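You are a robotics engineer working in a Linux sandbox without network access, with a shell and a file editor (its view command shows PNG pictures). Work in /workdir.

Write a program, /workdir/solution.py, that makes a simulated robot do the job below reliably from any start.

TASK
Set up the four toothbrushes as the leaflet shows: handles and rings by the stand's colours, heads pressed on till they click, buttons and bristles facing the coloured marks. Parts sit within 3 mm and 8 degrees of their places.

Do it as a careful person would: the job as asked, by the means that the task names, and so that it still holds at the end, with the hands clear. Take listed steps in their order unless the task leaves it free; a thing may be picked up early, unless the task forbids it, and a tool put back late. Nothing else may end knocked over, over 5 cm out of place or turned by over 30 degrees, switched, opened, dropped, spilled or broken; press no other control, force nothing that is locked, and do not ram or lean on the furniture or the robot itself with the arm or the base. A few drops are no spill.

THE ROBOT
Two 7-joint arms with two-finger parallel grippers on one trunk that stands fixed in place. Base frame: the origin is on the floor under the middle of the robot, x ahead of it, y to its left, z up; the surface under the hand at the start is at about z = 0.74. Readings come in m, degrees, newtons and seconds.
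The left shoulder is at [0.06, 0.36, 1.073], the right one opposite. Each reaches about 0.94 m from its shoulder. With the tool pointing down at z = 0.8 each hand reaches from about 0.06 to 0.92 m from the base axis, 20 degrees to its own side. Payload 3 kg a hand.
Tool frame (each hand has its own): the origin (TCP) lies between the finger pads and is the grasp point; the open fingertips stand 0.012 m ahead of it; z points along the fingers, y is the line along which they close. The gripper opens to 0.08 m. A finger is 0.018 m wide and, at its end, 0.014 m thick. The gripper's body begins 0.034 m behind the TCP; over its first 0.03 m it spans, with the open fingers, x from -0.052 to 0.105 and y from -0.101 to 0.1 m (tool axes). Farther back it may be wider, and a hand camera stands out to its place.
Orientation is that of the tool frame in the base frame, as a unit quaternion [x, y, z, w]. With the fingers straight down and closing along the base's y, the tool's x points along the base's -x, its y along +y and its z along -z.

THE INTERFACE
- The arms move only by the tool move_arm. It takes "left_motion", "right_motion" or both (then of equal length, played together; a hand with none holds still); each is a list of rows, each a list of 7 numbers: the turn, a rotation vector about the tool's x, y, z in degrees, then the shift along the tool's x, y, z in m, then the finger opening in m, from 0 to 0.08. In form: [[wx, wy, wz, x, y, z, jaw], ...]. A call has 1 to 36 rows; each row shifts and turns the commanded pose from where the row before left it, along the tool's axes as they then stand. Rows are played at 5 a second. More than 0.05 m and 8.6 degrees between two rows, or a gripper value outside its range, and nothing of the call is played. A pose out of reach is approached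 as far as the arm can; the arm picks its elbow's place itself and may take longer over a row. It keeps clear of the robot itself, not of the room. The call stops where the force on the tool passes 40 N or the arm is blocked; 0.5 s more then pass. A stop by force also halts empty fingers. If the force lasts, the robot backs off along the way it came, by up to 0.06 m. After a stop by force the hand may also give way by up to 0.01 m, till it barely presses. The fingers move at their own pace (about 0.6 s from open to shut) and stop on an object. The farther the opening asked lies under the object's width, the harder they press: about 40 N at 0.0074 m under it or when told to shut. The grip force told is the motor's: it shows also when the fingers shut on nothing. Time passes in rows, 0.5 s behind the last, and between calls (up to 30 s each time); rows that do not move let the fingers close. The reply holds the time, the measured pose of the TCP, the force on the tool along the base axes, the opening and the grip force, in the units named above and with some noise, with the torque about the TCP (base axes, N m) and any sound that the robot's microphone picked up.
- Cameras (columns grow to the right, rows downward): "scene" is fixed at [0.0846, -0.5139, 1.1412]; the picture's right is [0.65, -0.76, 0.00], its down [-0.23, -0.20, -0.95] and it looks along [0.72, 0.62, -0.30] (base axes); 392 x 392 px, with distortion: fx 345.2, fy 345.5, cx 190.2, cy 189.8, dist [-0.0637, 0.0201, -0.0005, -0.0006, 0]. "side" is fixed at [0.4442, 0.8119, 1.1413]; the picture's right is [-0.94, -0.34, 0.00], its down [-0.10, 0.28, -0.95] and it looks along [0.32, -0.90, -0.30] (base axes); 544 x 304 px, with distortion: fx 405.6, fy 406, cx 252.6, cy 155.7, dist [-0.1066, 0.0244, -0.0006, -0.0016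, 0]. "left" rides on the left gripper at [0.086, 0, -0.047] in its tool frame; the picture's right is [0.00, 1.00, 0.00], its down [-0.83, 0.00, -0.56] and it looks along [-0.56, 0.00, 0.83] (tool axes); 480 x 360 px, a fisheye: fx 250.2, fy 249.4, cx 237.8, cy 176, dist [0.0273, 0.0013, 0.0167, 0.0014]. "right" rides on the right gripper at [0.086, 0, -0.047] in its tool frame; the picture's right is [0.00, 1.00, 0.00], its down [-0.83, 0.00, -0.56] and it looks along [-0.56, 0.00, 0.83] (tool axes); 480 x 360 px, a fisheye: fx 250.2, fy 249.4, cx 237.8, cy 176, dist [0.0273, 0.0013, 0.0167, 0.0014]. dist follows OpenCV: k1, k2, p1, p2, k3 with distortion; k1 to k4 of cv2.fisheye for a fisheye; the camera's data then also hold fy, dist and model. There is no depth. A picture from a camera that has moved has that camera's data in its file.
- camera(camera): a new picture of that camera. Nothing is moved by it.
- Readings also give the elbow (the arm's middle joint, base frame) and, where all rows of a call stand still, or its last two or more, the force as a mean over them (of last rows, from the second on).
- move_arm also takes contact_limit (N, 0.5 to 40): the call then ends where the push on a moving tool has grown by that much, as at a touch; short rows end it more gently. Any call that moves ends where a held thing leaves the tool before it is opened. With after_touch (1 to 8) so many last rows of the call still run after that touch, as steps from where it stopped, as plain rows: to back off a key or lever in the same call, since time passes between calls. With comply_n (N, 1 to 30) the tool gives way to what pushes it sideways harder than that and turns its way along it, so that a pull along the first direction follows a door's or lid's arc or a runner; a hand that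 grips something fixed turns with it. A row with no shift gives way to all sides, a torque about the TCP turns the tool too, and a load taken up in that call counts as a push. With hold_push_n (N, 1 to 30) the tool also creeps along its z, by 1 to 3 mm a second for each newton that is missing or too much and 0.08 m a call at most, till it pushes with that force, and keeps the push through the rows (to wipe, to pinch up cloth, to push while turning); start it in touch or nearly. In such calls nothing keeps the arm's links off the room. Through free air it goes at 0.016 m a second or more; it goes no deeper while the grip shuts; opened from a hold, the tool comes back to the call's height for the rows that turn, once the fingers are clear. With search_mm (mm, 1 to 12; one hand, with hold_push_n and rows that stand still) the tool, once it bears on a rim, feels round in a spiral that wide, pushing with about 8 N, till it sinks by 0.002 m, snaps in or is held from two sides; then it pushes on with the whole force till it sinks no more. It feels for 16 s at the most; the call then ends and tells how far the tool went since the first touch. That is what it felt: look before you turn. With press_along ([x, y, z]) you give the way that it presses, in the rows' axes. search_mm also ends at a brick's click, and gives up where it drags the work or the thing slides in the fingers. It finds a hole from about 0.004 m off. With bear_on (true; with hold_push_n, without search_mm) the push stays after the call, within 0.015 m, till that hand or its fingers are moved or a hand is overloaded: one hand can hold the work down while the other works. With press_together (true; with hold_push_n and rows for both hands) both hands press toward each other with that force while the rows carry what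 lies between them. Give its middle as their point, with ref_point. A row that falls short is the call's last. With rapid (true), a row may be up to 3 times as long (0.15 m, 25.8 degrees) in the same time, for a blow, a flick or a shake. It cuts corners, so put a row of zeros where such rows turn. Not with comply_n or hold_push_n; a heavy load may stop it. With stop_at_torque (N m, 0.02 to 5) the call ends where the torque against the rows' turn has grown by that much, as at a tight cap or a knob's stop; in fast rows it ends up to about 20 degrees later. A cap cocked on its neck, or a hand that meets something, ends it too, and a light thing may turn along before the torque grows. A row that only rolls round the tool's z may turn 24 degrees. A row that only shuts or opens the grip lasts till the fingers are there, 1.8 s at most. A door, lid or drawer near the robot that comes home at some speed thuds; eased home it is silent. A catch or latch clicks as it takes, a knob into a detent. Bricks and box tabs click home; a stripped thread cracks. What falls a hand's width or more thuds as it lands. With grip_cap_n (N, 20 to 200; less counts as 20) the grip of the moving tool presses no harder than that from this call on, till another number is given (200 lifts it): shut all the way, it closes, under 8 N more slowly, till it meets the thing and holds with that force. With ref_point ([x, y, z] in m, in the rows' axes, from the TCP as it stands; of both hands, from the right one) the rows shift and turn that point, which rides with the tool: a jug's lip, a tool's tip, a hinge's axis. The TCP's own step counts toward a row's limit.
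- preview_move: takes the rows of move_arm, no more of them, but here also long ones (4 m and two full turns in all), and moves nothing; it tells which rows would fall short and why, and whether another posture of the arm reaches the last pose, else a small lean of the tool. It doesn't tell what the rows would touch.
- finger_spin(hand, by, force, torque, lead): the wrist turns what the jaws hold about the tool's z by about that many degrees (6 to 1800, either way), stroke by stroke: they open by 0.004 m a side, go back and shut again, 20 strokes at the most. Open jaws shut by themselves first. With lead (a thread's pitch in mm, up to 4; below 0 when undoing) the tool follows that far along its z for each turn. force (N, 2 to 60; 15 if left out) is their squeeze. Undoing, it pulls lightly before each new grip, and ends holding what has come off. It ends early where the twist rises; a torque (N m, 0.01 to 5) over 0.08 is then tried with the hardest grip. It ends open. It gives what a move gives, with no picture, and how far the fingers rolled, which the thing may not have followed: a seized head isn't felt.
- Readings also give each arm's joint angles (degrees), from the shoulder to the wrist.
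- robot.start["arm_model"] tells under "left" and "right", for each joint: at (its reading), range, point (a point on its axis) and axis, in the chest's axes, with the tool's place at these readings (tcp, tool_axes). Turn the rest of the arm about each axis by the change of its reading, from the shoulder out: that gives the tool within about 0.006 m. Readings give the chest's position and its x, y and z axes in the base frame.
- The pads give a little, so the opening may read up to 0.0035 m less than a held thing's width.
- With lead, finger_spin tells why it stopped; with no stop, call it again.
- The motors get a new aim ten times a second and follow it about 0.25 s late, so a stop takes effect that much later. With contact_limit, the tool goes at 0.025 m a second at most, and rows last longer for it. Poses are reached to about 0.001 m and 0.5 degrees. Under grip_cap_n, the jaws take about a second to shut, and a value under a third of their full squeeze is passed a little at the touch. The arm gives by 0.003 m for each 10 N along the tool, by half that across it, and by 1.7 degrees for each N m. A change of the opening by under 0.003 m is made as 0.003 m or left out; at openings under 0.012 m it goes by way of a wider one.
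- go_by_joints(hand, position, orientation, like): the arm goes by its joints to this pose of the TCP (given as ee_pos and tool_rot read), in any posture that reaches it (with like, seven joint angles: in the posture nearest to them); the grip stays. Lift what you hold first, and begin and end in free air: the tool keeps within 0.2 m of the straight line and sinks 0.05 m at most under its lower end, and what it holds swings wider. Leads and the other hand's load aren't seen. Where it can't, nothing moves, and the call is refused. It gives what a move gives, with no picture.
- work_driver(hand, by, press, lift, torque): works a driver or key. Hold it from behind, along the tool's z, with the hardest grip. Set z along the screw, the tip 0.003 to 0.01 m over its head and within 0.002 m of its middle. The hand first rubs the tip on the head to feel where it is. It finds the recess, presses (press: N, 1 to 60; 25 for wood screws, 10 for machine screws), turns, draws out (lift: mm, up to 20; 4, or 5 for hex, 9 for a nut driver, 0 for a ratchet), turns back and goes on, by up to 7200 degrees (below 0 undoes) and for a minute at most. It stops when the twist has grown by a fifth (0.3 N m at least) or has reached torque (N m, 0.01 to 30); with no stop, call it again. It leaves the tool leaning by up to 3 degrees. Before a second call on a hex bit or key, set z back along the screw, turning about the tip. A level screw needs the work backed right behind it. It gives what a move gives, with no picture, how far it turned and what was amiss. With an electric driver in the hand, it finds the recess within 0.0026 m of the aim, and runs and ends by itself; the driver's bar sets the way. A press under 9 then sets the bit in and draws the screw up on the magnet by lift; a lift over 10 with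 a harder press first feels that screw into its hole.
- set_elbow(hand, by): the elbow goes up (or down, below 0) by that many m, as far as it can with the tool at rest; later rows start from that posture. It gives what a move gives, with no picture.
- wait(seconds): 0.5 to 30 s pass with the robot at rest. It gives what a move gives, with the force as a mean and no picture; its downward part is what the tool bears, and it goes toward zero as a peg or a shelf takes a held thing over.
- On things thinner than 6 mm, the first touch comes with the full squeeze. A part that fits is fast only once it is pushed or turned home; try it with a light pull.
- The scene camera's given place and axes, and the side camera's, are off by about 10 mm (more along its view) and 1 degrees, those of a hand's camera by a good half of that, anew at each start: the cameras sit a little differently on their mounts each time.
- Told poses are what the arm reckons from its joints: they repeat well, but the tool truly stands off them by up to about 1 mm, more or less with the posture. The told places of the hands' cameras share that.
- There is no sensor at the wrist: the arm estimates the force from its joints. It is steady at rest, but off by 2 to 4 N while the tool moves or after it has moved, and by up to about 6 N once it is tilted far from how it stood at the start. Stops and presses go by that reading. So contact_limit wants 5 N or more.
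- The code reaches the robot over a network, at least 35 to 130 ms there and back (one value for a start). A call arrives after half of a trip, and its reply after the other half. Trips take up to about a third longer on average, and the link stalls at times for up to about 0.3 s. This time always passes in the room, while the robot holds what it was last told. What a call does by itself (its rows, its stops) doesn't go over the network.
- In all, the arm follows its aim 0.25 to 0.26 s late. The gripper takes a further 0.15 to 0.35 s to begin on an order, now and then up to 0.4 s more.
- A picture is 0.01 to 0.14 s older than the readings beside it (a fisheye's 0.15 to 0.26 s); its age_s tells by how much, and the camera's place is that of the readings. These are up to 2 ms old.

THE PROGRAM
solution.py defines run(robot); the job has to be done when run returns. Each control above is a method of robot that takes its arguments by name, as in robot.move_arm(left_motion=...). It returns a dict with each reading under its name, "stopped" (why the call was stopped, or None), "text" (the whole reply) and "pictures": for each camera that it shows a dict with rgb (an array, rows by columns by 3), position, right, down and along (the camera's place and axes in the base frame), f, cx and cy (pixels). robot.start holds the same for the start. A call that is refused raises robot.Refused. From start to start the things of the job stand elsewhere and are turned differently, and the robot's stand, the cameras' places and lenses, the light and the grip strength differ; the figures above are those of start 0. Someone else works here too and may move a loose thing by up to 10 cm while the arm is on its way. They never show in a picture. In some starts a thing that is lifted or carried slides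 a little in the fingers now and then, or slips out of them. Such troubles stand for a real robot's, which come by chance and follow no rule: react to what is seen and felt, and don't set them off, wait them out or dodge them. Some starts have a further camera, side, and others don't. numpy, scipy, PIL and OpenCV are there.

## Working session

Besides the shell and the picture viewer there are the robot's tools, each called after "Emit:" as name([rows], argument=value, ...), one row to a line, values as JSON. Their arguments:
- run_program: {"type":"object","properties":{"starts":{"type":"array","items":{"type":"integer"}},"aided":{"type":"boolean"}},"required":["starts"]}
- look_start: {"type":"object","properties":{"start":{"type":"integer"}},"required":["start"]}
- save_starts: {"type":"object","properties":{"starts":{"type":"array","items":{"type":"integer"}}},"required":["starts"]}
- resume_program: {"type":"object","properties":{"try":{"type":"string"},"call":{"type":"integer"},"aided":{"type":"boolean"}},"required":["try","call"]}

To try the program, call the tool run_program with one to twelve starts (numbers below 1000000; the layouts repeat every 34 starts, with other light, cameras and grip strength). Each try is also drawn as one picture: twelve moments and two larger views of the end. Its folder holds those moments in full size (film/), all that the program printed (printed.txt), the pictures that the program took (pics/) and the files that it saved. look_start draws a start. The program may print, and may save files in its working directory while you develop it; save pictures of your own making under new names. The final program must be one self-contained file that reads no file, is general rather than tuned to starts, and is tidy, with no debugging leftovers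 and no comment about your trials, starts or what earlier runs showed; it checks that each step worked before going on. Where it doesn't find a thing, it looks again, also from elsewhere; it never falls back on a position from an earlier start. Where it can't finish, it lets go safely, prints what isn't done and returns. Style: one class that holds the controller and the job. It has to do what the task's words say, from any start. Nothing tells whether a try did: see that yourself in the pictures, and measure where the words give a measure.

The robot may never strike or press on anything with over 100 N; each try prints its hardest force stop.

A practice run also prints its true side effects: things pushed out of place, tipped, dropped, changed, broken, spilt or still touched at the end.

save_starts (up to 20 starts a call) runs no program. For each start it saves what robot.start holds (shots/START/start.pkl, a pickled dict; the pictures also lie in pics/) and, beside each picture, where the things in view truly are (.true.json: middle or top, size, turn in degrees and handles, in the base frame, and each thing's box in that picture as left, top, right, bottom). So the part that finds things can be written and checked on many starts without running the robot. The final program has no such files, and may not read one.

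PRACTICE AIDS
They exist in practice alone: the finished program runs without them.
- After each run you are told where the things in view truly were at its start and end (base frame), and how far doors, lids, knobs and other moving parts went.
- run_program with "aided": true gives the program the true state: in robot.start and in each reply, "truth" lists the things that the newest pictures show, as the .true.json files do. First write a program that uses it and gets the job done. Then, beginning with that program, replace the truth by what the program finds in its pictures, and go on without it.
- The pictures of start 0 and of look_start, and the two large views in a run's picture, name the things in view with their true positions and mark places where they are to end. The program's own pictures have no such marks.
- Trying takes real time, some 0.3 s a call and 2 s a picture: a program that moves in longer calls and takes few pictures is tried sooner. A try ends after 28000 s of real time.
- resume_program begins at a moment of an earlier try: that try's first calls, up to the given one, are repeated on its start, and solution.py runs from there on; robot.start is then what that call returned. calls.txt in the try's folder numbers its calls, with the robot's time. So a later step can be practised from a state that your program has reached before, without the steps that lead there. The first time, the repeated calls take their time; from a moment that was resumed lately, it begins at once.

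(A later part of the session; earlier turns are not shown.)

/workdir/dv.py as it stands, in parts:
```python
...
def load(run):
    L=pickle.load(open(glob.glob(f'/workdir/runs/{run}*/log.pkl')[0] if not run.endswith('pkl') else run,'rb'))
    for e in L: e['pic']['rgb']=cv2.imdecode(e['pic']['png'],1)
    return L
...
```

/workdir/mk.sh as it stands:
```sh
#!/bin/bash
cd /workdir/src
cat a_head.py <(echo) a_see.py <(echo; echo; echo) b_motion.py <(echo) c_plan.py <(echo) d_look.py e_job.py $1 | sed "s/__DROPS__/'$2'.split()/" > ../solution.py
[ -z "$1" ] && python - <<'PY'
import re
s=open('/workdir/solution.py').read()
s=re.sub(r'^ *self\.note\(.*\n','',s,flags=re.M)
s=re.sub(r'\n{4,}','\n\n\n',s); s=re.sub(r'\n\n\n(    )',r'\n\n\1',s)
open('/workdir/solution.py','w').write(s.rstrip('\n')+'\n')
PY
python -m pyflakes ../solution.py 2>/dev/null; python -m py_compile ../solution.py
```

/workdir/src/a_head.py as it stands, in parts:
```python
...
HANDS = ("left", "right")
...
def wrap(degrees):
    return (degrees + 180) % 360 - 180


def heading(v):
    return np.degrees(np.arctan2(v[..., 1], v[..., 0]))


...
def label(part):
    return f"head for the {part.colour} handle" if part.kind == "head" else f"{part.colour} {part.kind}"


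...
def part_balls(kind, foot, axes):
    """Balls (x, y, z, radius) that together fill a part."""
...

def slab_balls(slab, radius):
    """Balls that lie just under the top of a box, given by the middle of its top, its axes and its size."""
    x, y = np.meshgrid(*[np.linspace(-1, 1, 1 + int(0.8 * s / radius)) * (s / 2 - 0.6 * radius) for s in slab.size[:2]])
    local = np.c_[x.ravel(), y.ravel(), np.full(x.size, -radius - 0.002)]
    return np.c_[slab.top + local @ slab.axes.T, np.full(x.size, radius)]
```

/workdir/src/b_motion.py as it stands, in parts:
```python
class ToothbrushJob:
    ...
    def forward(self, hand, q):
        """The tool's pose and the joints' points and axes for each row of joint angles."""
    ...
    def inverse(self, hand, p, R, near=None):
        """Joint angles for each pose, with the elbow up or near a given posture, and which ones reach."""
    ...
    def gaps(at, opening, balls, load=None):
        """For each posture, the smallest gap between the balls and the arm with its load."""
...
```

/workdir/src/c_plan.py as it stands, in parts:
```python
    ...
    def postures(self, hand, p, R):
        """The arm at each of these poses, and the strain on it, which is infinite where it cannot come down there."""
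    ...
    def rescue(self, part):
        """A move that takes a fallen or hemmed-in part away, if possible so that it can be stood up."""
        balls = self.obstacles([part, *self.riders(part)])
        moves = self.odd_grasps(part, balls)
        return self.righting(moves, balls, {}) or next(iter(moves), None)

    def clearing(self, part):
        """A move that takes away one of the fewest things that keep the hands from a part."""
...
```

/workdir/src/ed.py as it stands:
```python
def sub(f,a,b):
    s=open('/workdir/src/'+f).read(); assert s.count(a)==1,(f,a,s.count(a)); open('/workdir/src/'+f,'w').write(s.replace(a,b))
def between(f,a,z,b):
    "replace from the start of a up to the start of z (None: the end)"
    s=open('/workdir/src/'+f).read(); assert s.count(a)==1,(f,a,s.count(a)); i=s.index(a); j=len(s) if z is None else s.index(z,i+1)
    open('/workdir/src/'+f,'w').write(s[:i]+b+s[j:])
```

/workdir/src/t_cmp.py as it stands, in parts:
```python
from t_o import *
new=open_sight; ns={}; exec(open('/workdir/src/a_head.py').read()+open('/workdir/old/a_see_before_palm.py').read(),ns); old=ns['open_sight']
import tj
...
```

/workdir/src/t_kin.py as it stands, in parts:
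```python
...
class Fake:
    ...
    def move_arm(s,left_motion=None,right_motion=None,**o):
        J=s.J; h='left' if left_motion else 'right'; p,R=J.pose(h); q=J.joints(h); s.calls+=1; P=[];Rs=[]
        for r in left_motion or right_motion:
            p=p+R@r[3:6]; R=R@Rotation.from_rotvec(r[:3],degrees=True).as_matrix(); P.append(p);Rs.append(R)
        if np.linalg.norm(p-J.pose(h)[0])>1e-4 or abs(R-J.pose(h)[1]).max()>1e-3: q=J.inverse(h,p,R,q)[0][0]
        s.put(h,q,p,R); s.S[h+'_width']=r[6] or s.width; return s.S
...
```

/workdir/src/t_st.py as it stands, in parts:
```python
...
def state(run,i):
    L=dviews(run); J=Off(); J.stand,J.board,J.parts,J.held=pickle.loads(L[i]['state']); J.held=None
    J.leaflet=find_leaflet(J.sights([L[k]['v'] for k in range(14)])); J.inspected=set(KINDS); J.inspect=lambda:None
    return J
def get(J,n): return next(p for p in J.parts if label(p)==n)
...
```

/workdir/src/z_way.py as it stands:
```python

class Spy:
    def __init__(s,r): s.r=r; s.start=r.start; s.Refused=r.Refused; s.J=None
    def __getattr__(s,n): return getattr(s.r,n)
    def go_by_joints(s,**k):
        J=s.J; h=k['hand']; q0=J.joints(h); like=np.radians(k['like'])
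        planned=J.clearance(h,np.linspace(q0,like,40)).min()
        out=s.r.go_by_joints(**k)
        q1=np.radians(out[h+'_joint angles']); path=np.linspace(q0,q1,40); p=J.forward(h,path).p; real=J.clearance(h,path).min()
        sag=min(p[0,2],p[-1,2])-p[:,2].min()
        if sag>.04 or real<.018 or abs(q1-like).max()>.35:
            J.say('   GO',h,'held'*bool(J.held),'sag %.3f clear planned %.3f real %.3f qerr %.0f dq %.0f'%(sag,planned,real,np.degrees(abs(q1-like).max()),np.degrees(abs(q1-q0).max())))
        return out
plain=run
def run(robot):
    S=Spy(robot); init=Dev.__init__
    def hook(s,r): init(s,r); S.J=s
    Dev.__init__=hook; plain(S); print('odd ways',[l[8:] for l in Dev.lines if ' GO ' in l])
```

```bash
cd /workdir && ./mk.sh && python tidy.py; diff old/final_v3.py solution.py; grep -n -B7 "in the way" runs/038_start279/dev.txt | cut -c1-170 | head -70; grep -n "RESCUE" runs/038_start279/dev.txt | cut -c1-150
```

```text
unused top: ['__init__']
attrs never read: {'white'}
826c826
<         """The nearest pair of stations between which the joints can turn with nothing in the way."""
---
>         """The nearest pair of stations between which the joints can turn; a long way needs more room halfway."""
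828c828,829
<             if self.clearance(hand, np.linspace(a.q, b.q, 24)).min() > 0.022:
---
>             spare = min(0.025, 0.03 * np.abs(b.q - a.q).max()) * np.sin(np.linspace(0, np.pi, 24))
>             if (self.clearance(hand, np.linspace(a.q, b.q, 24)) - spare).min() > 0.022:
831a833,841
>     def first_stop(self, hand, start, end):
>         """The farthest point of a way up to which it is nearly straight, so that the arm takes no way of its own."""
>         path = np.linspace(start.q, end.q, 13)
>         at = self.forward(hand, path)
>         for i in range(12, 0, -1):
>             if np.linalg.norm(at.p[:i + 1] - np.linspace(at.p[0], at.p[i], i + 1), axis=1).max() < 0.035:
>                 break
>         return end if i == 12 else Record(p=at.p[i], R=at.R[i], q=path[i])
> 
837c847
<         for _ in range(6):
---
>         for _ in range(16):
850a861
>             to = self.first_stop(hand, start, end)
852,853c863,864
<                 self.now = self.robot.go_by_joints(hand=hand, position=end.p.tolist(), like=np.degrees(end.q).tolist(),
<                                                    orientation=Rotation.from_matrix(end.R).as_quat().tolist())
---
>                 self.now = self.robot.go_by_joints(hand=hand, position=to.p.tolist(), like=np.degrees(to.q).tolist(),
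>                                                    orientation=Rotation.from_matrix(to.R).as_quat().tolist())
858c869
<             if direct:
---
>             if direct and to is end:
1601c1612
<         """Presses the held head down, harder each time, until it clicks."""
---
>         """Presses the held head down, harder each time, until it clicks; then follows through and eases off."""
1604c1615,1616
<             if not part.clicked:
---
>             self.push(force)
>             if part.clicked:
1605a1618
>                 break
259- 967   144 locate pink head 3 0.00
260- 967   144 locate pink head 44 0.17 [0.656 -0.171 0.754] sup 0.18 hd 122 up 1.00
261- 967   144 locate pink head 42 0.80 [0.616 -0.185 0.762] sup 0.80 hd 79 up -0.03
262- 967 SURVEY bha:[0.3 -0.4 0.0]/1 gha:[1.0 -0.7 0.0]/-2 pha:[0.4 -0.6 0.0]/-2 oha:[1.0 -0.6 0.0]/-3 bri:[-0.6 0.1 2.0]/0 gri:[0.2 -0.1 -0.8]/0 pri:[0.4 0.2 -0.4]/-0 or
263- 967 MOVE pink head left tilt -30 az 172 h 0.0200 RESCUE open 0.026 cost 2.5 up -0.03 [0.616 -0.185 0.762]
264- 994   145 examine sup 0.87 d [0.7 -0.8 -1.4] rot [6.4 -2.0 -0.0] err [0.5 -0.4 -0.7] yaw-92 TILT 92 
265- 996   146 examine sup 0.89 d [0.1 0.0 -0.7] rot [2.7 -0.6 -0.0] err [0.6 -0.4 -1.1] yaw-92 TILT 92 
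266: 999 TROUBLE something is in the way to the head for the pink handle
--
283-1087   159 locate orange head 4 0.72 [0.787 -0.087 0.904] sup 0.72 hd 177 up 1.00
284-1087   159 locate green head 4 0.71 [0.662 -0.161 0.754] sup 0.71 hd -163 up 1.00
285-1087   159 locate blue head 4 0.76 [0.786 0.087 0.904] sup 0.76 hd 179 up 1.00
286-1087 SURVEY bha:[0.1 -0.4 0.0]/1 gha:[0.8 -0.6 0.0]/-1 pha:[0.5 -0.6 0.0]/-1 oha:[0.8 -0.4 0.0]/-2 bri:[0.8 0.1 0.9]/0 gri:[0.1 -0.3 -0.4]/0 pri:[-0.5 0.4 0.8]/0 ori:
287-1087 MOVE pink head left tilt -30 az 172 h 0.0200 RESCUE open 0.026 cost 2.8 up -0.03 [0.616 -0.185 0.761]
288-1116   160 examine sup 0.88 d [0.1 -0.6 -1.2] rot [1.9 -1.1 0.0] err [0.2 -0.2 -0.7] yaw-92 TILT 92 
289-1118   161 examine sup 0.88 d [0.5 -0.1 -0.7] rot [2.6 -0.5 0.1] err [0.6 -0.4 -1.2] yaw-92 TILT 92 
290:1121 TROUBLE something is in the way to the head for the pink handle
--
307-1206   174 locate orange head 4 0.71 [0.787 -0.087 0.905] sup 0.71 hd 177 up 1.00
308-1206   174 locate green head 4 0.69 [0.663 -0.161 0.754] sup 0.69 hd -164 up 1.00
309-1206   174 locate blue head 4 0.77 [0.786 0.087 0.905] sup 0.77 hd 178 up 1.00
310-1206 SURVEY bha:[0.2 -0.5 0.0]/0 gha:[0.8 -0.9 0.0]/-2 pha:[0.6 -0.6 0.0]/-2 oha:[0.8 -0.4 0.0]/-3 bri:[0.7 0.1 1.2]/0 gri:[0.1 -0.1 -0.2]/0 pri:[-0.1 0.4 0.1]/0 ori:
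311-1206 MOVE pink head left tilt -30 az 172 h 0.0200 RESCUE open 0.026 cost 2.8 up -0.03 [0.616 -0.185 0.762]
312-1231   175 examine sup 0.85 d [0.4 -0.4 -1.5] rot [-0.4 -1.0 0.1] err [0.4 -0.1 -0.6] yaw-92 TILT 92 
313-1234   176 examine sup 0.87 d [0.4 0.1 -0.5] rot [-1.0 -0.0 -0.1] err [0.8 -0.1 -1.1] yaw-92 TILT 92 
314:1238 TROUBLE something is in the way to the head for the pink handle
--
331-1327   189 locate orange head 4 0.72 [0.787 -0.087 0.904] sup 0.72 hd 177 up 1.00
332-1327   189 locate green head 4 0.71 [0.663 -0.161 0.754] sup 0.71 hd -162 up 1.00
333-1327   189 locate blue head 4 0.75 [0.786 0.087 0.904] sup 0.75 hd 178 up 1.00
334-1327 SURVEY bha:[0.3 -0.4 0.0]/1 gha:[1.0 -0.7 0.0]/-2 pha:[0.3 -0.6 0.0]/-2 oha:[0.7 -0.3 0.0]/-3 bri:[0.2 0.1 1.2]/-0 gri:[-0.0 -0.0 -0.5]/-0 pri:[0.9 0.1 -0.7]/-0 
335-1327 MOVE pink head left tilt 35 az -7 h 0.0200 RESCUE open 0.026 cost 2.9 up -0.04 [0.616 -0.185 0.761]
336-1349   190 examine sup 0.91 d [0.1 -0.6 -0.1] rot [5.6 -1.2 -0.2] err [0.2 -0.4 -0.3] yaw-96 TILT 92 
337-1352   191 examine sup 0.89 d [-0.2 0.4 0.5] rot [0.1 0.6 -0.1] err [-0.1 0.0 -0.2] yaw-97 TILT 92 
338:1355 TROUBLE something is in the way to the head for the pink handle
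--
355-1443   204 locate orange head 4 0.76 [0.787 -0.087 0.904] sup 0.76 hd 178 up 1.00
356-1443   204 locate green head 4 0.70 [0.663 -0.161 0.754] sup 0.70 hd -161 up 1.00
357-1443   204 locate blue head 4 0.74 [0.786 0.087 0.904] sup 0.74 hd 177 up 1.00
358-1443 SURVEY bha:[0.2 -0.4 0.0]/1 gha:[0.9 -0.8 0.0]/-1 pha:[0.5 -0.7 0.0]/-2 oha:[0.7 -0.4 0.0]/-3 bri:[0.5 -0.0 0.9]/0 gri:[0.0 -0.1 -0.4]/0 pri:[0.2 0.2 -0.1]/0 ori
359-1443 MOVE pink head left tilt -30 az 172 h 0.0200 RESCUE open 0.026 cost 3.2 up -0.03 [0.616 -0.185 0.761]
360-1470   205 examine sup 0.87 d [0.3 -0.4 -1.2] rot [4.6 -1.4 0.1] err [0.2 -0.2 -0.9] yaw-93 TILT 92 
361-1472   206 examine sup 0.86 d [0.5 0.0 -0.4] rot [1.1 -0.4 0.0] err [0.7 -0.1 -1.2] yaw-93 TILT 92 
362:1475 TROUBLE something is in the way to the head for the pink handle
263: 967 MOVE pink head left tilt -30 az 172 h 0.0200 RESCUE open 0.026 cost 2.5 up -0.03 [0.616 -0.185 0.762]
287:1087 MOVE pink head left tilt -30 az 172 h 0.0200 RESCUE open 0.026 cost 2.8 up -0.03 [0.616 -0.185 0.761]
311:1206 MOVE pink head left tilt -30 az 172 h 0.0200 RESCUE open 0.026 cost 2.8 up -0.03 [0.616 -0.185 0.762]
335:1327 MOVE pink head left tilt 35 az -7 h 0.0200 RESCUE open 0.026 cost 2.9 up -0.04 [0.616 -0.185 0.761]
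359:1443 MOVE pink head left tilt -30 az 172 h 0.0200 RESCUE open 0.026 cost 3.2 up -0.03 [0.616 -0.185 0.761]
383:1564 MOVE pink head right tilt -30 az 172 h 0.0200 RESCUE open 0.026 cost 3.8 up -0.03 [0.616 -0.185 0.762]
415:1725 MOVE green head left tilt -15 az -30 h 0.0490 RESCUE open 0.020 cost 2.9 up -0.00 [0.592 0.018 0.746]
```

```bash
cd /workdir && cp solution.py old/final_v4.py && awk '$2>988 && $2<1004' runs/038_start279/calls.txt; python - <<'EOF'
import pickle
L=pickle.load(open('/workdir/runs/038_start279/log.pkl','rb'))
for i in (145,146,190,191): n=L[i]['now']; print(i,n['time_s'],n['left_ee_pos'],n['left_force'],n['left_joint angles'])
EOF
grep -n -E "down|MOVE blue handle" runs/031_start265/dev.txt | head -14 | cut -c1-170
```

```text
695 988.8 s move_arm
696 991.6 s go_by_joints
697 993.3 s go_by_joints
698 994.4 s wait
699 994.5 s camera
700 995.3 s move_arm
701 996.4 s wait
702 996.5 s camera
703 997.3 s move_arm
704 999.4 s move_arm
705 1001.9 s move_arm
706 1003.3 s move_arm
145 994.4 [0.6356, -0.1874, 0.86] [-0.3, 2.5, -0.5] [62.2, 52.4, -21.9, 83.0, -7.5, 24.7, 50.5]
146 996.4 [0.6361, -0.188, 0.8598] [-0.2, 2.8, 0.0] [62.1, 52.6, -21.9, 82.6, -7.4, 24.9, 50.5]
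190 1349.4 [0.5925, -0.1813, 0.8597] [-1.8, 1.1, 0.1] [73.1, 49.0, -30.8, 95.4, -11.2, 16.0, -120.8]
191 1351.6 [0.6354, -0.1877, 0.8607] [-0.9, 0.6, -0.6] [66.3, 53.3, -27.0, 85.4, -10.2, 19.5, -123.8]
40: 161    down [0.0 0.0 0.0] -0.3 z 0.8805 F [0.6 -1.3 -1.0] w 0.0248 q [29 55 -8 78 -8 7 -162]
52: 213    down [0.0 0.0 0.0] 0.1 z 0.8877 F [-1.8 0.2 2.7] w 0.0242 q [41 77 -22 35 -10 40 -128]
116: 481 MOVE blue handle left tilt 40 az -26 h 0.1330 turn 7 seat  [0.784 0.208 0.74]
125: 516    down [0.0 0.0 0.0] 41.6 z 0.9225 F [0.2 2.8 1.8] w 0.0248 q [18 47 0 88 -6 2 -175]
129: 527    down [0.0 0.0 0.0] 42.6 z 0.9232 F [-1.1 1.1 2.0] w 0.0248 q [18 47 0 89 -6 0 -175]
133: 537    down [1.0 0.0 0.0] 42.7 z 0.9231 F [0.2 0.9 4.2] w 0.0248 q [19 47 -1 89 -5 0 -175]
137: 548    down [-1.0 0.0 0.0] 42.9 z 0.9234 F [-0.4 2.2 2.2] w 0.0248 q [19 47 0 89 -8 0 -172]
141: 558    down [0.0 1.0 0.0] 42.4 z 0.9229 F [-0.1 2.9 1.9] w 0.0248 q [19 47 0 89 -7 0 -173]
145: 569    down [0.0 -1.0 0.0] 42.9 z 0.9235 F [0.2 1.3 1.7] w 0.0245 q [20 47 -1 89 -5 -1 -175]
147: 570   setdown [0.678 -0.001 0.74] up 1.00 cost 0.6
196: 784 MOVE blue handle left tilt 40 az 50 h 0.1330 turn -91 seat  [0.678 -0.0 0.74]
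205: 833    down [0.0 0.0 0.0] 1.6 z 0.8827 F [-0.6 -0.4 3.6] w 0.0245 q [-9 59 35 82 -30 11 -191]
328:1294    down [0.0 0.0 0.0] -1.0 z 0.9107 F [0.1 -0.7 0.9] w 0.0158 q [25 55 -2 66 -8 35 -166]
340:1336    down [0.0 0.0 0.0] -0.4 z 0.9116 F [0.2 -0.3 -0.7] w 0.0161 q [20 48 -2 83 -5 16 -171]
```

```bash
cd /workdir && cat > solution.py <<'EOF'
import numpy as np
from scipy.spatial.transform import Rotation
def run(robot):
    s=robot.wait(seconds=.5); print(s['left_ee_pos'],s['left_force'])
    for i in range(5):
        R=Rotation.from_quat(s['left_tool_rot']).as_matrix(); n=int(round((s['left_ee_pos'][2]-.772)/.005))
        if n<1: break
        s=robot.move_arm(left_motion=[[0,0,0,*(np.array([0,0,-.005])@R).tolist(),.026]]*n,contact_limit=7)
        print(s['left_ee_pos'],s['left_force'],s['stopped'],robot.wait(seconds=.5)['left_force'])
EOF
```

```text
(no output)
```

Emit:
resume_program(try="038_start279", call=703, aided=true)

```text
start 279: the program ran to its end; ended at 1011 s after 11 calls; force stops 0; side effects: tb head is still touched; picture: runs/039_start279/film.png
truly, at the start (base frame, m): blue toothbrush handle middle [0.743, 0.177, 0.828], turned -30.0 degrees; blue marker ring middle [0.608, -0.212, 0.768], turned -89.0 degrees; green toothbrush handle middle [0.863, 0.374, 0.828], turned -134.0 degrees; green marker ring middle [0.606, -0.112, 0.768], turned -89.0 degrees; pink toothbrush handle middle [0.601, 0.217, 0.828], turned -83.0 degrees; pink marker ring middle [0.609, -0.262, 0.768], turned -89.0 degrees; orange toothbrush handle middle [0.886, 0.201, 0.828], turned -131.0 degrees; orange marker ring middle [0.607, -0.162, 0.768], turned -89.0 degrees; brush head middle [0.66, -0.111, 0.79], turned -109.0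 degrees; brush head middle [0.661, -0.162, 0.79], turned -74.0 degrees; brush head middle [0.662, -0.211, 0.79], turned -89.0 degrees; brush head middle [0.663, -0.262, 0.79], turned -59.0 degrees; brush head board middle [0.635, -0.187, 0.754], turned -89.0 degrees
truly, at the end (base frame, m): blue toothbrush handle middle [0.786, 0.086, 0.835], turned -90.0 degrees; blue marker ring middle [0.786, 0.086, 0.9], turned -96.0 degrees; green toothbrush handle middle [0.786, 0.028, 0.835], turned -92.0 degrees; green marker ring middle [0.786, 0.028, 0.9], turned -63.0 degrees; pink toothbrush handle middle [0.786, -0.03, 0.835], turned -92.0 degrees; pink marker ring middle [0.786, -0.029, 0.9], turned -93.0 degrees; orange toothbrush handle middle [0.787, -0.087, 0.835], turned -92.0 degrees; orange marker ring middle [0.787, -0.088, 0.9], turned -85.0 degrees; brush head middle [0.784, 0.086, 0.94], turned -91.0 degrees; brush head middle [0.661, -0.162, 0.79], turned -72.0 degrees; brush head middle [0.652, -0.189, 0.762], turned -97.0 degrees; brush head middle [0.785, -0.087, 0.94], turned -91.0 degrees; brush head board middle [0.635, -0.186, 0.754], turned -89.0 degrees; toothbrush charging stand middle [0.778, 0.0, 0.755], turned -90.0 degrees; leaflet middle [0.952, -0.082, 0.873], turned -84.0 degrees
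[0.6366, -0.1876, 0.86] [-0.2, 3.3, -0.3]
[0.6368, -0.1883, 0.8329] [-0.5, 0.3, 0.0] stopped in row 8 (left hand): the force on the tool changed by as much as was asked; the commanded pose now lies on the row's line, as far along as the tool got [-0.7, 0.2, -0.8]
[0.6367, -0.1883, 0.8325] [-0.1, 0.2, 0.1] stopped in row 3 (left hand): the force on the tool changed by as much as was asked; the commanded pose now lies on the row's line, as far along as the tool got [0.4, 0.2, -1.0]
[0.6367, -0.1881, 0.8326] [-1.4, 0.3, 0.8] stopped in row 3 (left hand): the force on the tool changed by as much as was asked; the commanded pose now lies on the row's line, as far along as the tool got [-1.5, 0.4, 0.9]
[0.6361, -0.188, 0.8322] [0.0, 1.1, 0.4] stopped in row 3 (left hand): the force on the tool changed by as much as was asked; the commanded pose now lies on the row's line, as far along as the tool got [0.1, 1.1, -0.2]
[0.6362, -0.1882, 0.8323] [0.3, 1.2, -0.8] stopped in row 3 (left hand): the force on the tool changed by as much as was asked; the commanded pose now lies on the row's line, as far along as the tool got [0.3, 1.2, -1.2]
```

```bash
cd /workdir && ./mk.sh && cmp solution.py old/final_v4.py && echo restored
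```

```text
restored
```

```bash
cd /workdir && awk '$2>505 && $2<519' runs/031_start265/calls.txt; sed -n 108,126p runs/031_start265/dev.txt | cut -c1-200
```

```text
290 505.6 s move_arm
291 506.7 s wait
292 506.9 s camera
293 509.1 s go_by_joints
294 510.2 s move_arm
295 511.3 s wait
296 511.4 s camera
297 512.7 s move_arm
298 513.8 s wait
299 513.9 s camera
300 514.9 s move_arm
301 516.2 s move_arm
302 517.0 s move_arm
303 518.4 s move_arm
 481   68 locate green ring 6 0.77 [0.671 -0.143 0.764] sup 0.77 hd 0 up 1.00
 481   68 locate pink ring 9 0.69 [0.655 -0.292 0.764] sup 0.69 hd 0 up 1.00
 481   68 locate orange ring 9 0.70 [0.666 -0.193 0.764] sup 0.70 hd 0 up 1.00
 481   68 locate orange head 4 0.81 [0.711 -0.298 0.754] sup 0.81 hd -156 up 1.00
 481   68 locate pink head 4 0.77 [0.716 -0.248 0.754] sup 0.77 hd 174 up 1.00
 481   68 locate blue head 4 0.72 [0.727 -0.149 0.754] sup 0.72 hd 154 up 1.00
 481   68 locate green head 1 0.79 [0.721 -0.199 0.754] sup 0.79 hd -171 up 1.00
 481 SURVEY gha:? pha:[-0.2 0.5 0.0]/-1 oha:[0.5 -0.1 0.0]/-0
 481 MOVE blue handle left tilt 40 az -26 h 0.1330 turn 7 seat  [0.784 0.208 0.74]
 491   69 examine sup 0.83 d [1.2 -0.1 0.0] rot  err [-0.2 0.3 -0.5] yaw+1 
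 493   70 examine sup 0.81 d [-0.0 0.0 0.0] rot  err [-0.2 0.3 -0.5] yaw+1 
 502   71 examine sup 0.85 d [-0.3 0.1 0.0] rot  err [-0.5 0.4 -0.5] yaw+1 
 504    shut z 0.8731 F [-0.9 2.8 1.3] w 0.0248 q [-10 44 22 107 -16 -6 -189]
 507   72 hold sup 0.88 d [0.4 0.6 0.3] rot  err [0.2 0.2 0.2] yaw+1 
 511   73 hold sup 0.87 d [-0.2 -0.4 0.1] rot  err [0.3 0.2 -0.0] yaw+1 
 511   73 well ('sup 0.94' [0.8 0.2 0.0])
 514   74 hold sup 0.86 d [-5.2 2.1 -0.1] rot [0.9 2.5 -0.0] err [0.6 -0.2 0.5] yaw+2 TILT 3 
 516    down [0.0 0.0 0.0] 41.6 z 0.9225 F [0.2 2.8 1.8] w 0.0248 q [18 47 0 88 -6 2 -175]
 522   75 hold sup 0.88 d [-2.5 0.3 0.4] rot [0.2 1.2 0.0] err [-0.4 -0.9 1.0] yaw+2 TILT 1 
```

```bash
cd /workdir/src && cp c_plan.py ../old/c_plan_v4.py && grep -n -B3 -A5 "balls = np.r_\[balls, part_balls(part.kind, part.foot" c_plan.py && (time (timeout 560 python t_mc.py head 'range(0,29)' 5 > /tmp/mc_h0.txt 2>&1 & timeout 560 python t_mc.py ring 'range(0,29)' 5 > /tmp/mc_r0.txt 2>&1; wait)) 2>&1 | grep real; cat /tmp/mc_h0.txt /tmp/mc_r0.txt | cut -c1-160
```

```text
155-        swing_gap = (np.linalg.norm(swung[:, :, None] - balls[:, :3], axis=3) - balls[:, 3]).min((0, 2))
156-        sound = ((p[:, 2] - tip_drop(R) < middle[:, 2]) & (p[:, 2] + R[:, 2] @ CAMERA_PLACE > part.foot[2])
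157-                 & ((skew < 0.2) | (swing_gap > shape.width * 0.6)))
158:        balls = np.r_[balls, part_balls(part.kind, part.foot, part.axes)]
159-        balls = balls[np.linalg.norm(balls[:, :2] - part.foot[:2], axis=1) < 0.45]
160-        moves = []
161-        for hand in HANDS:
162-            at, cost = self.postures(hand, p, R)
163-            hits = np.array([self.gaps(at, opening, part_balls(other.kind, other.foot, other.axes)) < 0.005
real	2m28.328s
5 FAIL g [-0.032  0.005  0.007] hd -9 ohe> 1s
8 FAIL o [-0.015  0.141 -0.023] hd 10 bhe> phe> ghe> 3s
15 FAIL p [-0.033  0.1    0.007] hd -131 ohe> bhe> ghe> 4s
26 29
8 FAIL o [ 0.023  0.131 -0.026] hd 0 pri> gri> bri> 5s
28 29
```

```bash
cd /workdir/src && python - <<'EOF'
from ed import *
sub('c_plan.py','''        balls = np.r_[balls, part_balls(part.kind, part.foot, part.axes)]
        balls = balls[np.linalg.norm(balls[:, :2] - part.foot[:2], axis=1) < 0.45]
''','''        balls = np.r_[balls, shadows(balls, part.foot), part_balls(part.kind, part.foot, part.axes)]
        balls = balls[np.linalg.norm(balls[:, :2] - part.foot[:2], axis=1) < 0.45]
''')
sub('a_head.py','''def slab_balls(slab, radius):''','''def shadows(balls, spot):
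    """Balls that fill the room under the slim ones near a spot, which fingers cannot get into from above."""
    slim = balls[(balls[:, 3] < 0.008) & (np.linalg.norm(balls[:, :2] - spot[:2], axis=1) < 0.12)]
    under = np.concatenate([slim - [0, 0, drop, 0] for drop in np.arange(0.012, 0.08, 0.012)])
    return under[under[:, 2] > spot[2]]


def slab_balls(slab, radius):''')
EOF
(time (timeout 560 python t_mc.py head 'range(0,29)' 5 > /tmp/mc_h1.txt 2>&1 & timeout 560 python t_mc.py ring 'range(0,29)' 5 > /tmp/mc_r1.txt 2>&1; wait)) 2>&1 | grep real; cat /tmp/mc_h1.txt /tmp/mc_r1.txt | cut -c1-160
cat > /tmp/c279.py <<'EOF'
from t_st import *
J=state('038_start279',145); p=get(J,'head for the pink handle'); print(p.foot,p.axes[:,2])
m=J.rescue(p)
if m: print(m.hand,m.height,m.p,'az %.0f tilt %.0f'%(wrap(heading(m.R[:,1])+90),np.degrees(np.arctan2(m.R[2,0],-m.R[2,2]))),m.cost)
else: m=J.clearing(p); print('clearing',m and label(m.part))
EOF
PYTHONPATH=. timeout 200 python /tmp/c279.py
```

```text
real	2m41.435s
5 FAIL g [-0.032  0.005  0.007] hd -9 ohe> 2s
8 FAIL o [-0.015  0.141 -0.023] hd 10 bhe> phe> ghe> 4s
15 FAIL p [-0.033  0.1    0.007] hd -131 ohe> bhe> ghe> 4s
26 29
8 FAIL o [ 0.023  0.131 -0.026] hd 0 pri> gri> bri> 6s
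28 29Traceback (most recent call last):
  File "/tmp/c279.py", line 1, in <module>
    from t_st import *
  File "/workdir/src/t_st.py", line 1, in <module>
    from t_o import *
  File "/workdir/src/t_o.py", line 1, in <module>
    from tj import *
  File "/workdir/src/tj.py", line 2, in <module>
    exec(''.join(open('/workdir/src/'+f).read()+'\n' for f in ('a_head.py','a_see.py','b_motion.py','c_plan.py','d_look.py','e_job.py')))
    ~~~~^^^^^^^^^^^^^^^^^^^^^^^^^^^^^^^^^^^^^^^^^^^^^^^^^^^^^^^^^^^^^^^^^^^^^^^^^^^^^^^^^^^^^^^^^^^^^^^^^^^^^^^^^^^^^^^^^^^^^^^^^^^^^^^^^
  File "<string>", line 7, in <module>
ModuleNotFoundError: No module named 'cv2'
```

```bash
cd /workdir/src && cp /tmp/c279.py t_279.py && timeout 200 python t_279.py; (timeout 380 python t_mc.py handle 'range(0,14)' 5 > /tmp/mc_a1.txt 2>&1 & timeout 380 python t_mc.py handle 'range(14,28)' 5 > /tmp/mc_a2.txt 2>&1; wait); cat /tmp/mc_a1.txt /tmp/mc_a2.txt | cut -c1-160
```

```text
[ 0.6158 -0.1845  0.7617] [ 0.9907 -0.1323 -0.0329]
left 0.02 [ 0.6356 -0.1872  0.7699] az 172 tilt -30 2.8625544556112943
14 14
24 FAIL o [-0.168 -0.276 -0.016] hd -112 gha~ gha> 3s
13 14
```

```bash
cd /workdir/src && cat >> t_279.py <<'EOF'
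zs=np.array([.86,.85,.84,.8325,.82,.81,.8,.79,.78,.77]); P=np.c_[np.tile([.6367,-.1883],(len(zs),1)),zs]
q,ok=J.inverse('left',P,m.R); at=J.forward('left',q); print(zs); print('R',m.R)
for o in J.parts:
    if o.foot is not None:
        g=J.gaps(at,.026,part_balls(o.kind,o.foot,o.axes))
        if g.min()<.03: print(label(o),o.foot,'hd %.0f'%heading(o.axes[:,0]),(g*1e3).round(1))
print(np.degrees(q[3]))
EOF
timeout 200 python t_279.py; python - <<'EOF'
import pickle,cv2,numpy as np
L=pickle.load(open('/workdir/runs/038_start279/log.pkl','rb'))
im=[cv2.imdecode(L[i]['pic']['png'],1)[...,::-1] for i in (146,191)]
cv2.imwrite('/tmp/m279.png',cv2.resize(np.hstack(im),None,fx=1.5,fy=1.5))
EOF
```

```text
[ 0.6158 -0.1845  0.7617] [ 0.9907 -0.1323 -0.0329]
left 0.02 [ 0.6356 -0.1872  0.7699] az 172 tilt -30 2.8625544556112943
[0.86   0.85   0.84   0.8325 0.82   0.81   0.8    0.79   0.78   0.77  ]
R [[-0.8584  0.1324  0.4956]
 [ 0.1147  0.9912 -0.0662]
 [-0.5    -0.     -0.866 ]]
head for the pink handle [ 0.6158 -0.1845  0.7617] hd 79 [78.  68.2 58.4 51.1 39.  29.6 20.6 12.3  6.6  5.4]
head for the green handle [ 0.6627 -0.1606  0.754 ] hd -164 [25.1 16.5  7.9  1.6  0.5  5.4  5.   3.8  2.9  2.6]
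[ 62.1581  55.8553 -22.1815  81.3537  -6.6236  23.0485  50.8405]
```

View /tmp/m279.png

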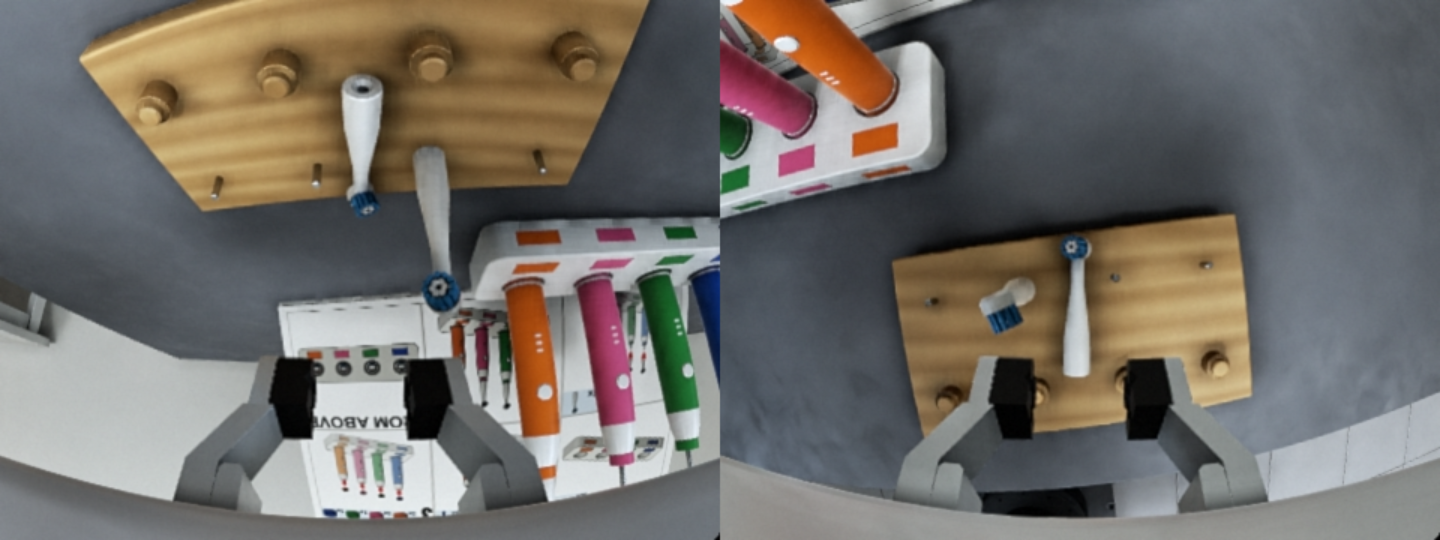

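```bash
cd /workdir/src && python - <<'EOF'
from ed import *
between('a_head.py','def shadows(balls, spot):','def slab_balls(slab, radius):','''def shadows(balls, spot):
    """Balls that fill the room under the slim, high ones near a spot; fingers cannot get there from above."""
    offsets = balls[:, :3] - spot
    slim = balls[(balls[:, 3] < 0.008) & (offsets[:, 2] > 0.045) & (np.linalg.norm(offsets, axis=1) < 0.12)]
    return np.concatenate([slim - [0, 0, drop, 0] for drop in np.arange(0.005, 0.05, 0.005)])


''')
EOF
grep -n -A9 "^def shadows" a_head.py; timeout 200 python t_279.py | head -3
(timeout 400 python t_mc.py head 'range(0,29)' 5 > /tmp/mc_h1.txt 2>&1 & timeout 400 python t_mc.py ring 'range(0,29)' 5 > /tmp/mc_r1.txt 2>&1; wait); cat /tmp/mc_h1.txt /tmp/mc_r1.txt | cut -c1-160
```

```text
169:def shadows(balls, spot):
170-    """Balls that fill the room under the slim, high ones near a spot; fingers cannot get there from above."""
171-    offsets = balls[:, :3] - spot
172-    slim = balls[(balls[:, 3] < 0.008) & (offsets[:, 2] > 0.045) & (np.linalg.norm(offsets, axis=1) < 0.12)]
173-    return np.concatenate([slim - [0, 0, drop, 0] for drop in np.arange(0.005, 0.05, 0.005)])
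174-
175-
176-def slab_balls(slab, radius):
177-    """Balls that lie just under the top of a box, given by the middle of its top, its axes and its size."""
178-    x, y = np.meshgrid(*[np.linspace(-1, 1, 1 + int(0.8 * s / radius)) * (s / 2 - 0.6 * radius) for s in slab.size[:2]])
[ 0.6158 -0.1845  0.7617] [ 0.9907 -0.1323 -0.0329]
left 0.02 [ 0.6356 -0.1872  0.7699] az 172 tilt -30 2.49589107316581
[0.86   0.85   0.84   0.8325 0.82   0.81   0.8    0.79   0.78   0.77  ]
5 FAIL g [-0.032  0.005  0.007] hd -9 ohe> 2s
8 FAIL o [-0.015  0.141 -0.023] hd 10 bhe> phe> ghe> 4s
15 FAIL p [-0.033  0.1    0.007] hd -131 ohe> bhe> ghe> 4s
26 29
8 FAIL o [ 0.023  0.131 -0.026] hd 0 pri> gri> bri> 6s
28 29
```

```bash
cd /workdir/src && python - <<'EOF'
from ed import *
between('a_head.py','def shadows(balls, spot):','def slab_balls(slab, radius):','''def shadows(balls, spot):
    """Balls that amply fill the room under the slim, high ones near a spot; fingers cannot get there from above."""
    offsets = balls[:, :3] - spot
    slim = balls[(balls[:, 3] < 0.008) & (offsets[:, 2] > 0.045) & (np.linalg.norm(offsets, axis=1) < 0.12)]
    return np.concatenate([slim + [0, 0, -drop, 0.0015] for drop in np.arange(0.006, 0.075, 0.006)])


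''')
EOF
timeout 200 python t_279.py | head -2
(timeout 400 python t_mc.py head 'range(0,29)' 5 > /tmp/mc_h1.txt 2>&1 & timeout 400 python t_mc.py ring 'range(0,29)' 5 > /tmp/mc_r1.txt 2>&1; wait); cat /tmp/mc_h1.txt /tmp/mc_r1.txt | cut -c1-160
```

```text
[ 0.6158 -0.1845  0.7617] [ 0.9907 -0.1323 -0.0329]
clearing head for the green handle
5 FAIL g [-0.032  0.005  0.007] hd -9 ohe> 2s
8 FAIL o [-0.015  0.141 -0.023] hd 10 bhe> phe> ghe> 4s
15 FAIL p [-0.033  0.1    0.007] hd -131 ohe> bhe> ghe> 4s
26 29
8 FAIL o [ 0.023  0.131 -0.026] hd 0 pri> gri> bri> 6s
28 29
```

```bash
cd /workdir/src && python - <<'EOF'
from ed import *
between('a_head.py','def shadows(balls, spot):','def slab_balls(slab, radius):','''def with_shadows(balls, spot):
    """Adds the room under the slim, high balls near a spot, since fingers cannot get there from above."""
    offsets = balls[:, :3] - spot
    slim = balls[(balls[:, 3] < 0.008) & (offsets[:, 2] > 0.045) & (np.linalg.norm(offsets, axis=1) < 0.12)]
    return np.concatenate([balls] + [slim + [0, 0, -drop, 0.0015] for drop in np.arange(0.006, 0.075, 0.006)])


''')
sub('c_plan.py','''        balls = np.r_[balls, shadows(balls, part.foot), part_balls(part.kind, part.foot, part.axes)]
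''','''        balls = np.r_[with_shadows(balls, part.foot), part_balls(part.kind, part.foot, part.axes)]
''')
sub('c_plan.py','''        moves = []
        for hand in HANDS:
            at, cost = self.postures(hand, p, R)
            hits = np.array([self.gaps(at, opening, part_balls(other.kind, other.foot, other.axes)) < 0.005
                             for other in movable], bool).reshape(-1, len(p))
''','''        others = [with_shadows(part_balls(other.kind, other.foot, other.axes), part.foot) for other in movable]
        moves = []
        for hand in HANDS:
            at, cost = self.postures(hand, p, R)
            hits = np.array([self.gaps(at, opening, other) < 0.005 for other in others], bool).reshape(-1, len(p))
''')
EOF
timeout 100 python t_279.py | head -2
(timeout 480 sh -c "python t_mc.py head 'range(0,29)' 5; python t_mc.py head 'range(0,29)' 6" > /tmp/mc_h1.txt 2>&1 & timeout 480 sh -c "python t_mc.py ring 'range(0,29)' 5; python t_mc.py handle 'range(0,20)' 5" > /tmp/mc_r1.txt 2>&1; wait); cat /tmp/mc_h1.txt /tmp/mc_r1.txt | cut -c1-160; cd ..; ./mk.sh "z_dev.py z_way.py" "ring head"
```

```text
[ 0.6158 -0.1845  0.7617] [ 0.9907 -0.1323 -0.0329]
clearing head for the green handle
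5 FAIL g [-0.032  0.005  0.007] hd -9 ohe> 2s
8 FAIL o [-0.015  0.141 -0.023] hd 10 bhe> phe> ghe> 4s
15 FAIL p [-0.033  0.1    0.007] hd -131 ohe> bhe> ghe> 4s
26 29
0 FAIL g [ 0.055  0.077 -0.023] hd 89  1s
12 FAIL g [ 0.017  0.156 -0.023] hd 148 bhe> ohe> 3s
16 FAIL b [-0.067  0.254 -0.023] hd -43  1s
19 FAIL p [-0.025  0.056  0.007] hd 170 bhe> ohe> 3s
22 FAIL p [ 0.031 -0.012  0.007] hd -84 NOWAYDOWN 0s
24 29
8 FAIL o [ 0.023  0.131 -0.026] hd 0 pri> gri> bri> 6s
28 29
20 20
```

Emit:
run_program(starts=[279,281,290,293], aided=true)

```text
start 279: the program ran to its end; ended at 1230 s after 878 calls; force stops 0; side effects: none; picture: runs/040_start279/film.png
truly, at the start (base frame, m): blue toothbrush handle middle [0.743, 0.177, 0.828], turned -30.0 degrees; blue marker ring middle [0.608, -0.212, 0.768], turned -89.0 degrees; green toothbrush handle middle [0.863, 0.374, 0.828], turned -134.0 degrees; green marker ring middle [0.606, -0.112, 0.768], turned -89.0 degrees; pink toothbrush handle middle [0.601, 0.217, 0.828], turned -83.0 degrees; pink marker ring middle [0.609, -0.262, 0.768], turned -89.0 degrees; orange toothbrush handle middle [0.886, 0.201, 0.828], turned -131.0 degrees; orange marker ring middle [0.607, -0.162, 0.768], turned -89.0 degrees; brush head middle [0.66, -0.111, 0.79], turned -109.0 degrees; brush head middle [0.661, -0.162, 0.79], turned -74.0 degrees; brush head middle [0.662, -0.211, 0.79], turned -89.0 degrees; brush head middle [0.663, -0.262, 0.79], turned -59.0 degrees; brush head board middle [0.635, -0.187, 0.754], turned -89.0 degrees
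truly, at the end (base frame, m): blue toothbrush handle middle [0.786, 0.087, 0.835], turned -90.0 degrees; blue marker ring middle [0.786, 0.088, 0.9], turned -94.0 degrees; green toothbrush handle middle [0.787, 0.029, 0.835], turned -90.0 degrees; green marker ring middle [0.787, 0.028, 0.9], turned -61.0 degrees; pink toothbrush handle middle [0.786, -0.03, 0.835], turned -91.0 degrees; pink marker ring middle [0.786, -0.03, 0.9], turned -94.0 degrees; orange toothbrush handle middle [0.786, -0.087, 0.835], turned -89.0 degrees; orange marker ring middle [0.786, -0.087, 0.9], turned -80.0 degrees; brush head middle [0.784, 0.087, 0.94], turned -91.0 degrees; brush head middle [0.784, -0.029, 0.94], turned -90.0 degrees; brush head middle [0.785, 0.029, 0.94], turned -93.0 degrees; brush head middle [0.784, -0.087, 0.94], turned -90.0 degrees
Looking again: the green ring has slipped out of the fingers.
Looking again: the head for the pink handle has slipped out of the fingers.
All four toothbrushes are set up.
moves 17 ['TROUBLE the green ring has slipped out of the fingers', 'TROUBLE the head for the pink handle has slipped out of the finge']
odd ways []

start 281: the program ran to its end; ended at 994 s after 726 calls; force stops 0; side effects: none; picture: runs/040_start281/film.png
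truly, at the start (base frame, m): blue toothbrush handle middle [0.705, 0.22, 0.828], turned -40.0 degrees; blue marker ring middle [0.689, -0.295, 0.768], turned -115.0 degrees; green toothbrush handle middle [0.736, 0.329, 0.828], turned -108.0 degrees; green marker ring middle [0.731, -0.205, 0.768], turned -115.0 degrees; pink toothbrush handle middle [0.611, 0.304, 0.828], turned -80.0 degrees; pink marker ring middle [0.669, -0.341, 0.768], turned -115.0 degrees; orange toothbrush handle middle [0.794, 0.229, 0.828], turned -115.0 degrees; orange marker ring middle [0.71, -0.25, 0.768], turned -115.0 degrees; brush head middle [0.781, -0.227, 0.79], turned -135.0 degrees; brush head middle [0.759, -0.273, 0.79], turned -100.0 degrees; brush head middle [0.739, -0.318, 0.79], turned -115.0 degrees; brush head middle [0.718, -0.364, 0.79], turned -85.0 degrees; brush head board middle [0.725, -0.284, 0.754], turned -115.0 degrees; toothbrush charging stand middle [0.778, 0.05, 0.755], turned -90.0 degrees
truly, at the end (base frame, m): blue toothbrush handle middle [0.787, 0.137, 0.835], turned -91.0 degrees; blue marker ring middle [0.787, 0.138, 0.9], turned -77.0 degrees; green toothbrush handle middle [0.786, 0.078, 0.835], turned -90.0 degrees; green marker ring middle [0.786, 0.078, 0.9], turned -99.0 degrees; pink toothbrush handle middle [0.786, 0.021, 0.835], turned -91.0 degrees; pink marker ring middle [0.786, 0.021, 0.9], turned -90.0 degrees; orange toothbrush handle middle [0.787, -0.037, 0.835], turned -92.0 degrees; orange marker ring middle [0.786, -0.037, 0.9], turned -83.0 degrees; brush head middle [0.785, 0.137, 0.94], turned -90.0 degrees; brush head middle [0.785, 0.078, 0.94], turned -91.0 degrees; brush head middle [0.784, 0.021, 0.94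], turned -90.0 degrees; brush head middle [0.785, -0.037, 0.94], turned -90.0 degrees
Looking again: the green ring has slipped out of the fingers.
Looking again: the head for the pink handle has slipped out of the fingers.
All four toothbrushes are set up.
moves 14 ['TROUBLE the green ring has slipped out of the fingers', 'TROUBLE the head for the pink handle has slipped out of the finge']
odd ways []

start 290: the program ran to its end; ended at 1127 s after 822 calls; force stops 0; side effects: none; picture: runs/040_start290/film.png
truly, at the start (base frame, m): blue toothbrush handle middle [0.717, 0.282, 0.828], turned -56.0 degrees; blue marker ring middle [0.695, -0.25, 0.768], turned -79.0 degrees; green toothbrush handle middle [0.837, 0.35, 0.828], turned -120.0 degrees; green marker ring middle [0.675, -0.152, 0.768], turned -79.0 degrees; pink toothbrush handle middle [0.734, 0.392, 0.828], turned -74.0 degrees; pink marker ring middle [0.705, -0.299, 0.768], turned -79.0 degrees; orange toothbrush handle middle [0.689, 0.175, 0.828], turned -137.0 degrees; orange marker ring middle [0.685, -0.201, 0.768], turned -79.0 degrees; brush head middle [0.728, -0.141, 0.79], turned -99.0 degrees; brush head middle [0.738, -0.191, 0.79], turned -64.0 degrees; brush head middle [0.748, -0.24, 0.79], turned -79.0 degrees; brush head middle [0.758, -0.289, 0.79], turned -49.0 degrees; brush head board middle [0.717, -0.22, 0.754], turned -79.0 degrees; toothbrush charging stand middle [0.778, 0.05, 0.755], turned -90.0 degrees
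truly, at the end (base frame, m): blue toothbrush handle middle [0.786, 0.136, 0.835], turned -92.0 degrees; blue marker ring middle [0.786, 0.136, 0.9], turned -81.0 degrees; green toothbrush handle middle [0.787, 0.079, 0.835], turned -90.0 degrees; green marker ring middle [0.787, 0.079, 0.9], turned -109.0 degrees; pink toothbrush handle middle [0.785, 0.021, 0.835], turned -90.0 degrees; pink marker ring middle [0.785, 0.021, 0.9], turned -88.0 degrees; orange toothbrush handle middle [0.786, -0.036, 0.835], turned -90.0 degrees; orange marker ring middle [0.786, -0.036, 0.9], turned -44.0 degrees; brush head middle [0.784, 0.136, 0.94], turned -89.0 degrees; brush head middle [0.785, 0.079, 0.94], turned -90.0 degrees; brush head middle [0.784, 0.021, 0.94], turned -90.0 degrees; brush head middle [0.784, -0.036, 0.94], turned -89.0 degrees
Looking again: the green ring has slipped out of the fingers.
Looking again: the head for the orange handle has slipped out of the fingers.
All four toothbrushes are set up.
moves 15 ['TROUBLE the green ring has slipped out of the fingers', 'TROUBLE the head for the orange handle has slipped out of the fin']
odd ways []

start 293: the program ran to its end; ended at 1171 s after 877 calls; force stops 0; side effects: none; picture: runs/040_start293/film.png
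truly, at the start (base frame, m): blue toothbrush handle middle [0.659, 0.291, 0.828], turned -26.0 degrees; blue marker ring middle [0.682, -0.251, 0.768], turned -102.0 degrees; green toothbrush handle middle [0.932, 0.412, 0.828], turned -120.0 degrees; green marker ring middle [0.702, -0.153, 0.768], turned -102.0 degrees; pink toothbrush handle middle [0.843, 0.464, 0.828], turned -101.0 degrees; pink marker ring middle [0.672, -0.3, 0.768], turned -102.0 degrees; orange toothbrush handle middle [0.771, 0.347, 0.828], turned -79.0 degrees; orange marker ring middle [0.692, -0.202, 0.768], turned -102.0 degrees; brush head middle [0.755, -0.163, 0.79], turned -122.0 degrees; brush head middle [0.745, -0.213, 0.79], turned -87.0 degrees; brush head middle [0.735, -0.262, 0.79], turned -102.0 degrees; brush head middle [0.725, -0.312, 0.79], turned -72.0 degrees; brush head board middle [0.714, -0.232, 0.754], turned -102.0 degrees; toothbrush charging stand middle [0.828, 0.1, 0.755], turned -90.0 degrees
truly, at the end (base frame, m): blue toothbrush handle middle [0.836, 0.187, 0.835], turned -90.0 degrees; blue marker ring middle [0.836, 0.187, 0.9], turned -100.0 degrees; green toothbrush handle middle [0.837, 0.129, 0.835], turned -90.0 degrees; green marker ring middle [0.837, 0.129, 0.9], turned -88.0 degrees; pink toothbrush handle middle [0.836, 0.071, 0.835], turned -91.0 degrees; pink marker ring middle [0.837, 0.071, 0.9], turned -122.0 degrees; orange toothbrush handle middle [0.836, 0.014, 0.835], turned -91.0 degrees; orange marker ring middle [0.836, 0.014, 0.9], turned -60.0 degrees; brush head middle [0.834, 0.187, 0.94], turned -91.0 degrees; brush head middle [0.835, 0.129, 0.94], turned -90.0 degrees; brush head middle [0.835, 0.071, 0.94],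 turned -91.0 degrees; brush head middle [0.834, 0.014, 0.94], turned -92.0 degrees
Looking again: the green ring has slipped out of the fingers.
Looking again: the head for the green handle has slipped out of the fingers.
All four toothbrushes are set up.
moves 17 ['TROUBLE the green ring has slipped out of the fingers', 'TROUBLE the head for the green handle has slipped out of the fing']
odd ways []
```

```bash
cd /workdir && ./mk.sh && python tidy.py
```

```text
unused top: ['__init__']
attrs never read: {'white'}
```

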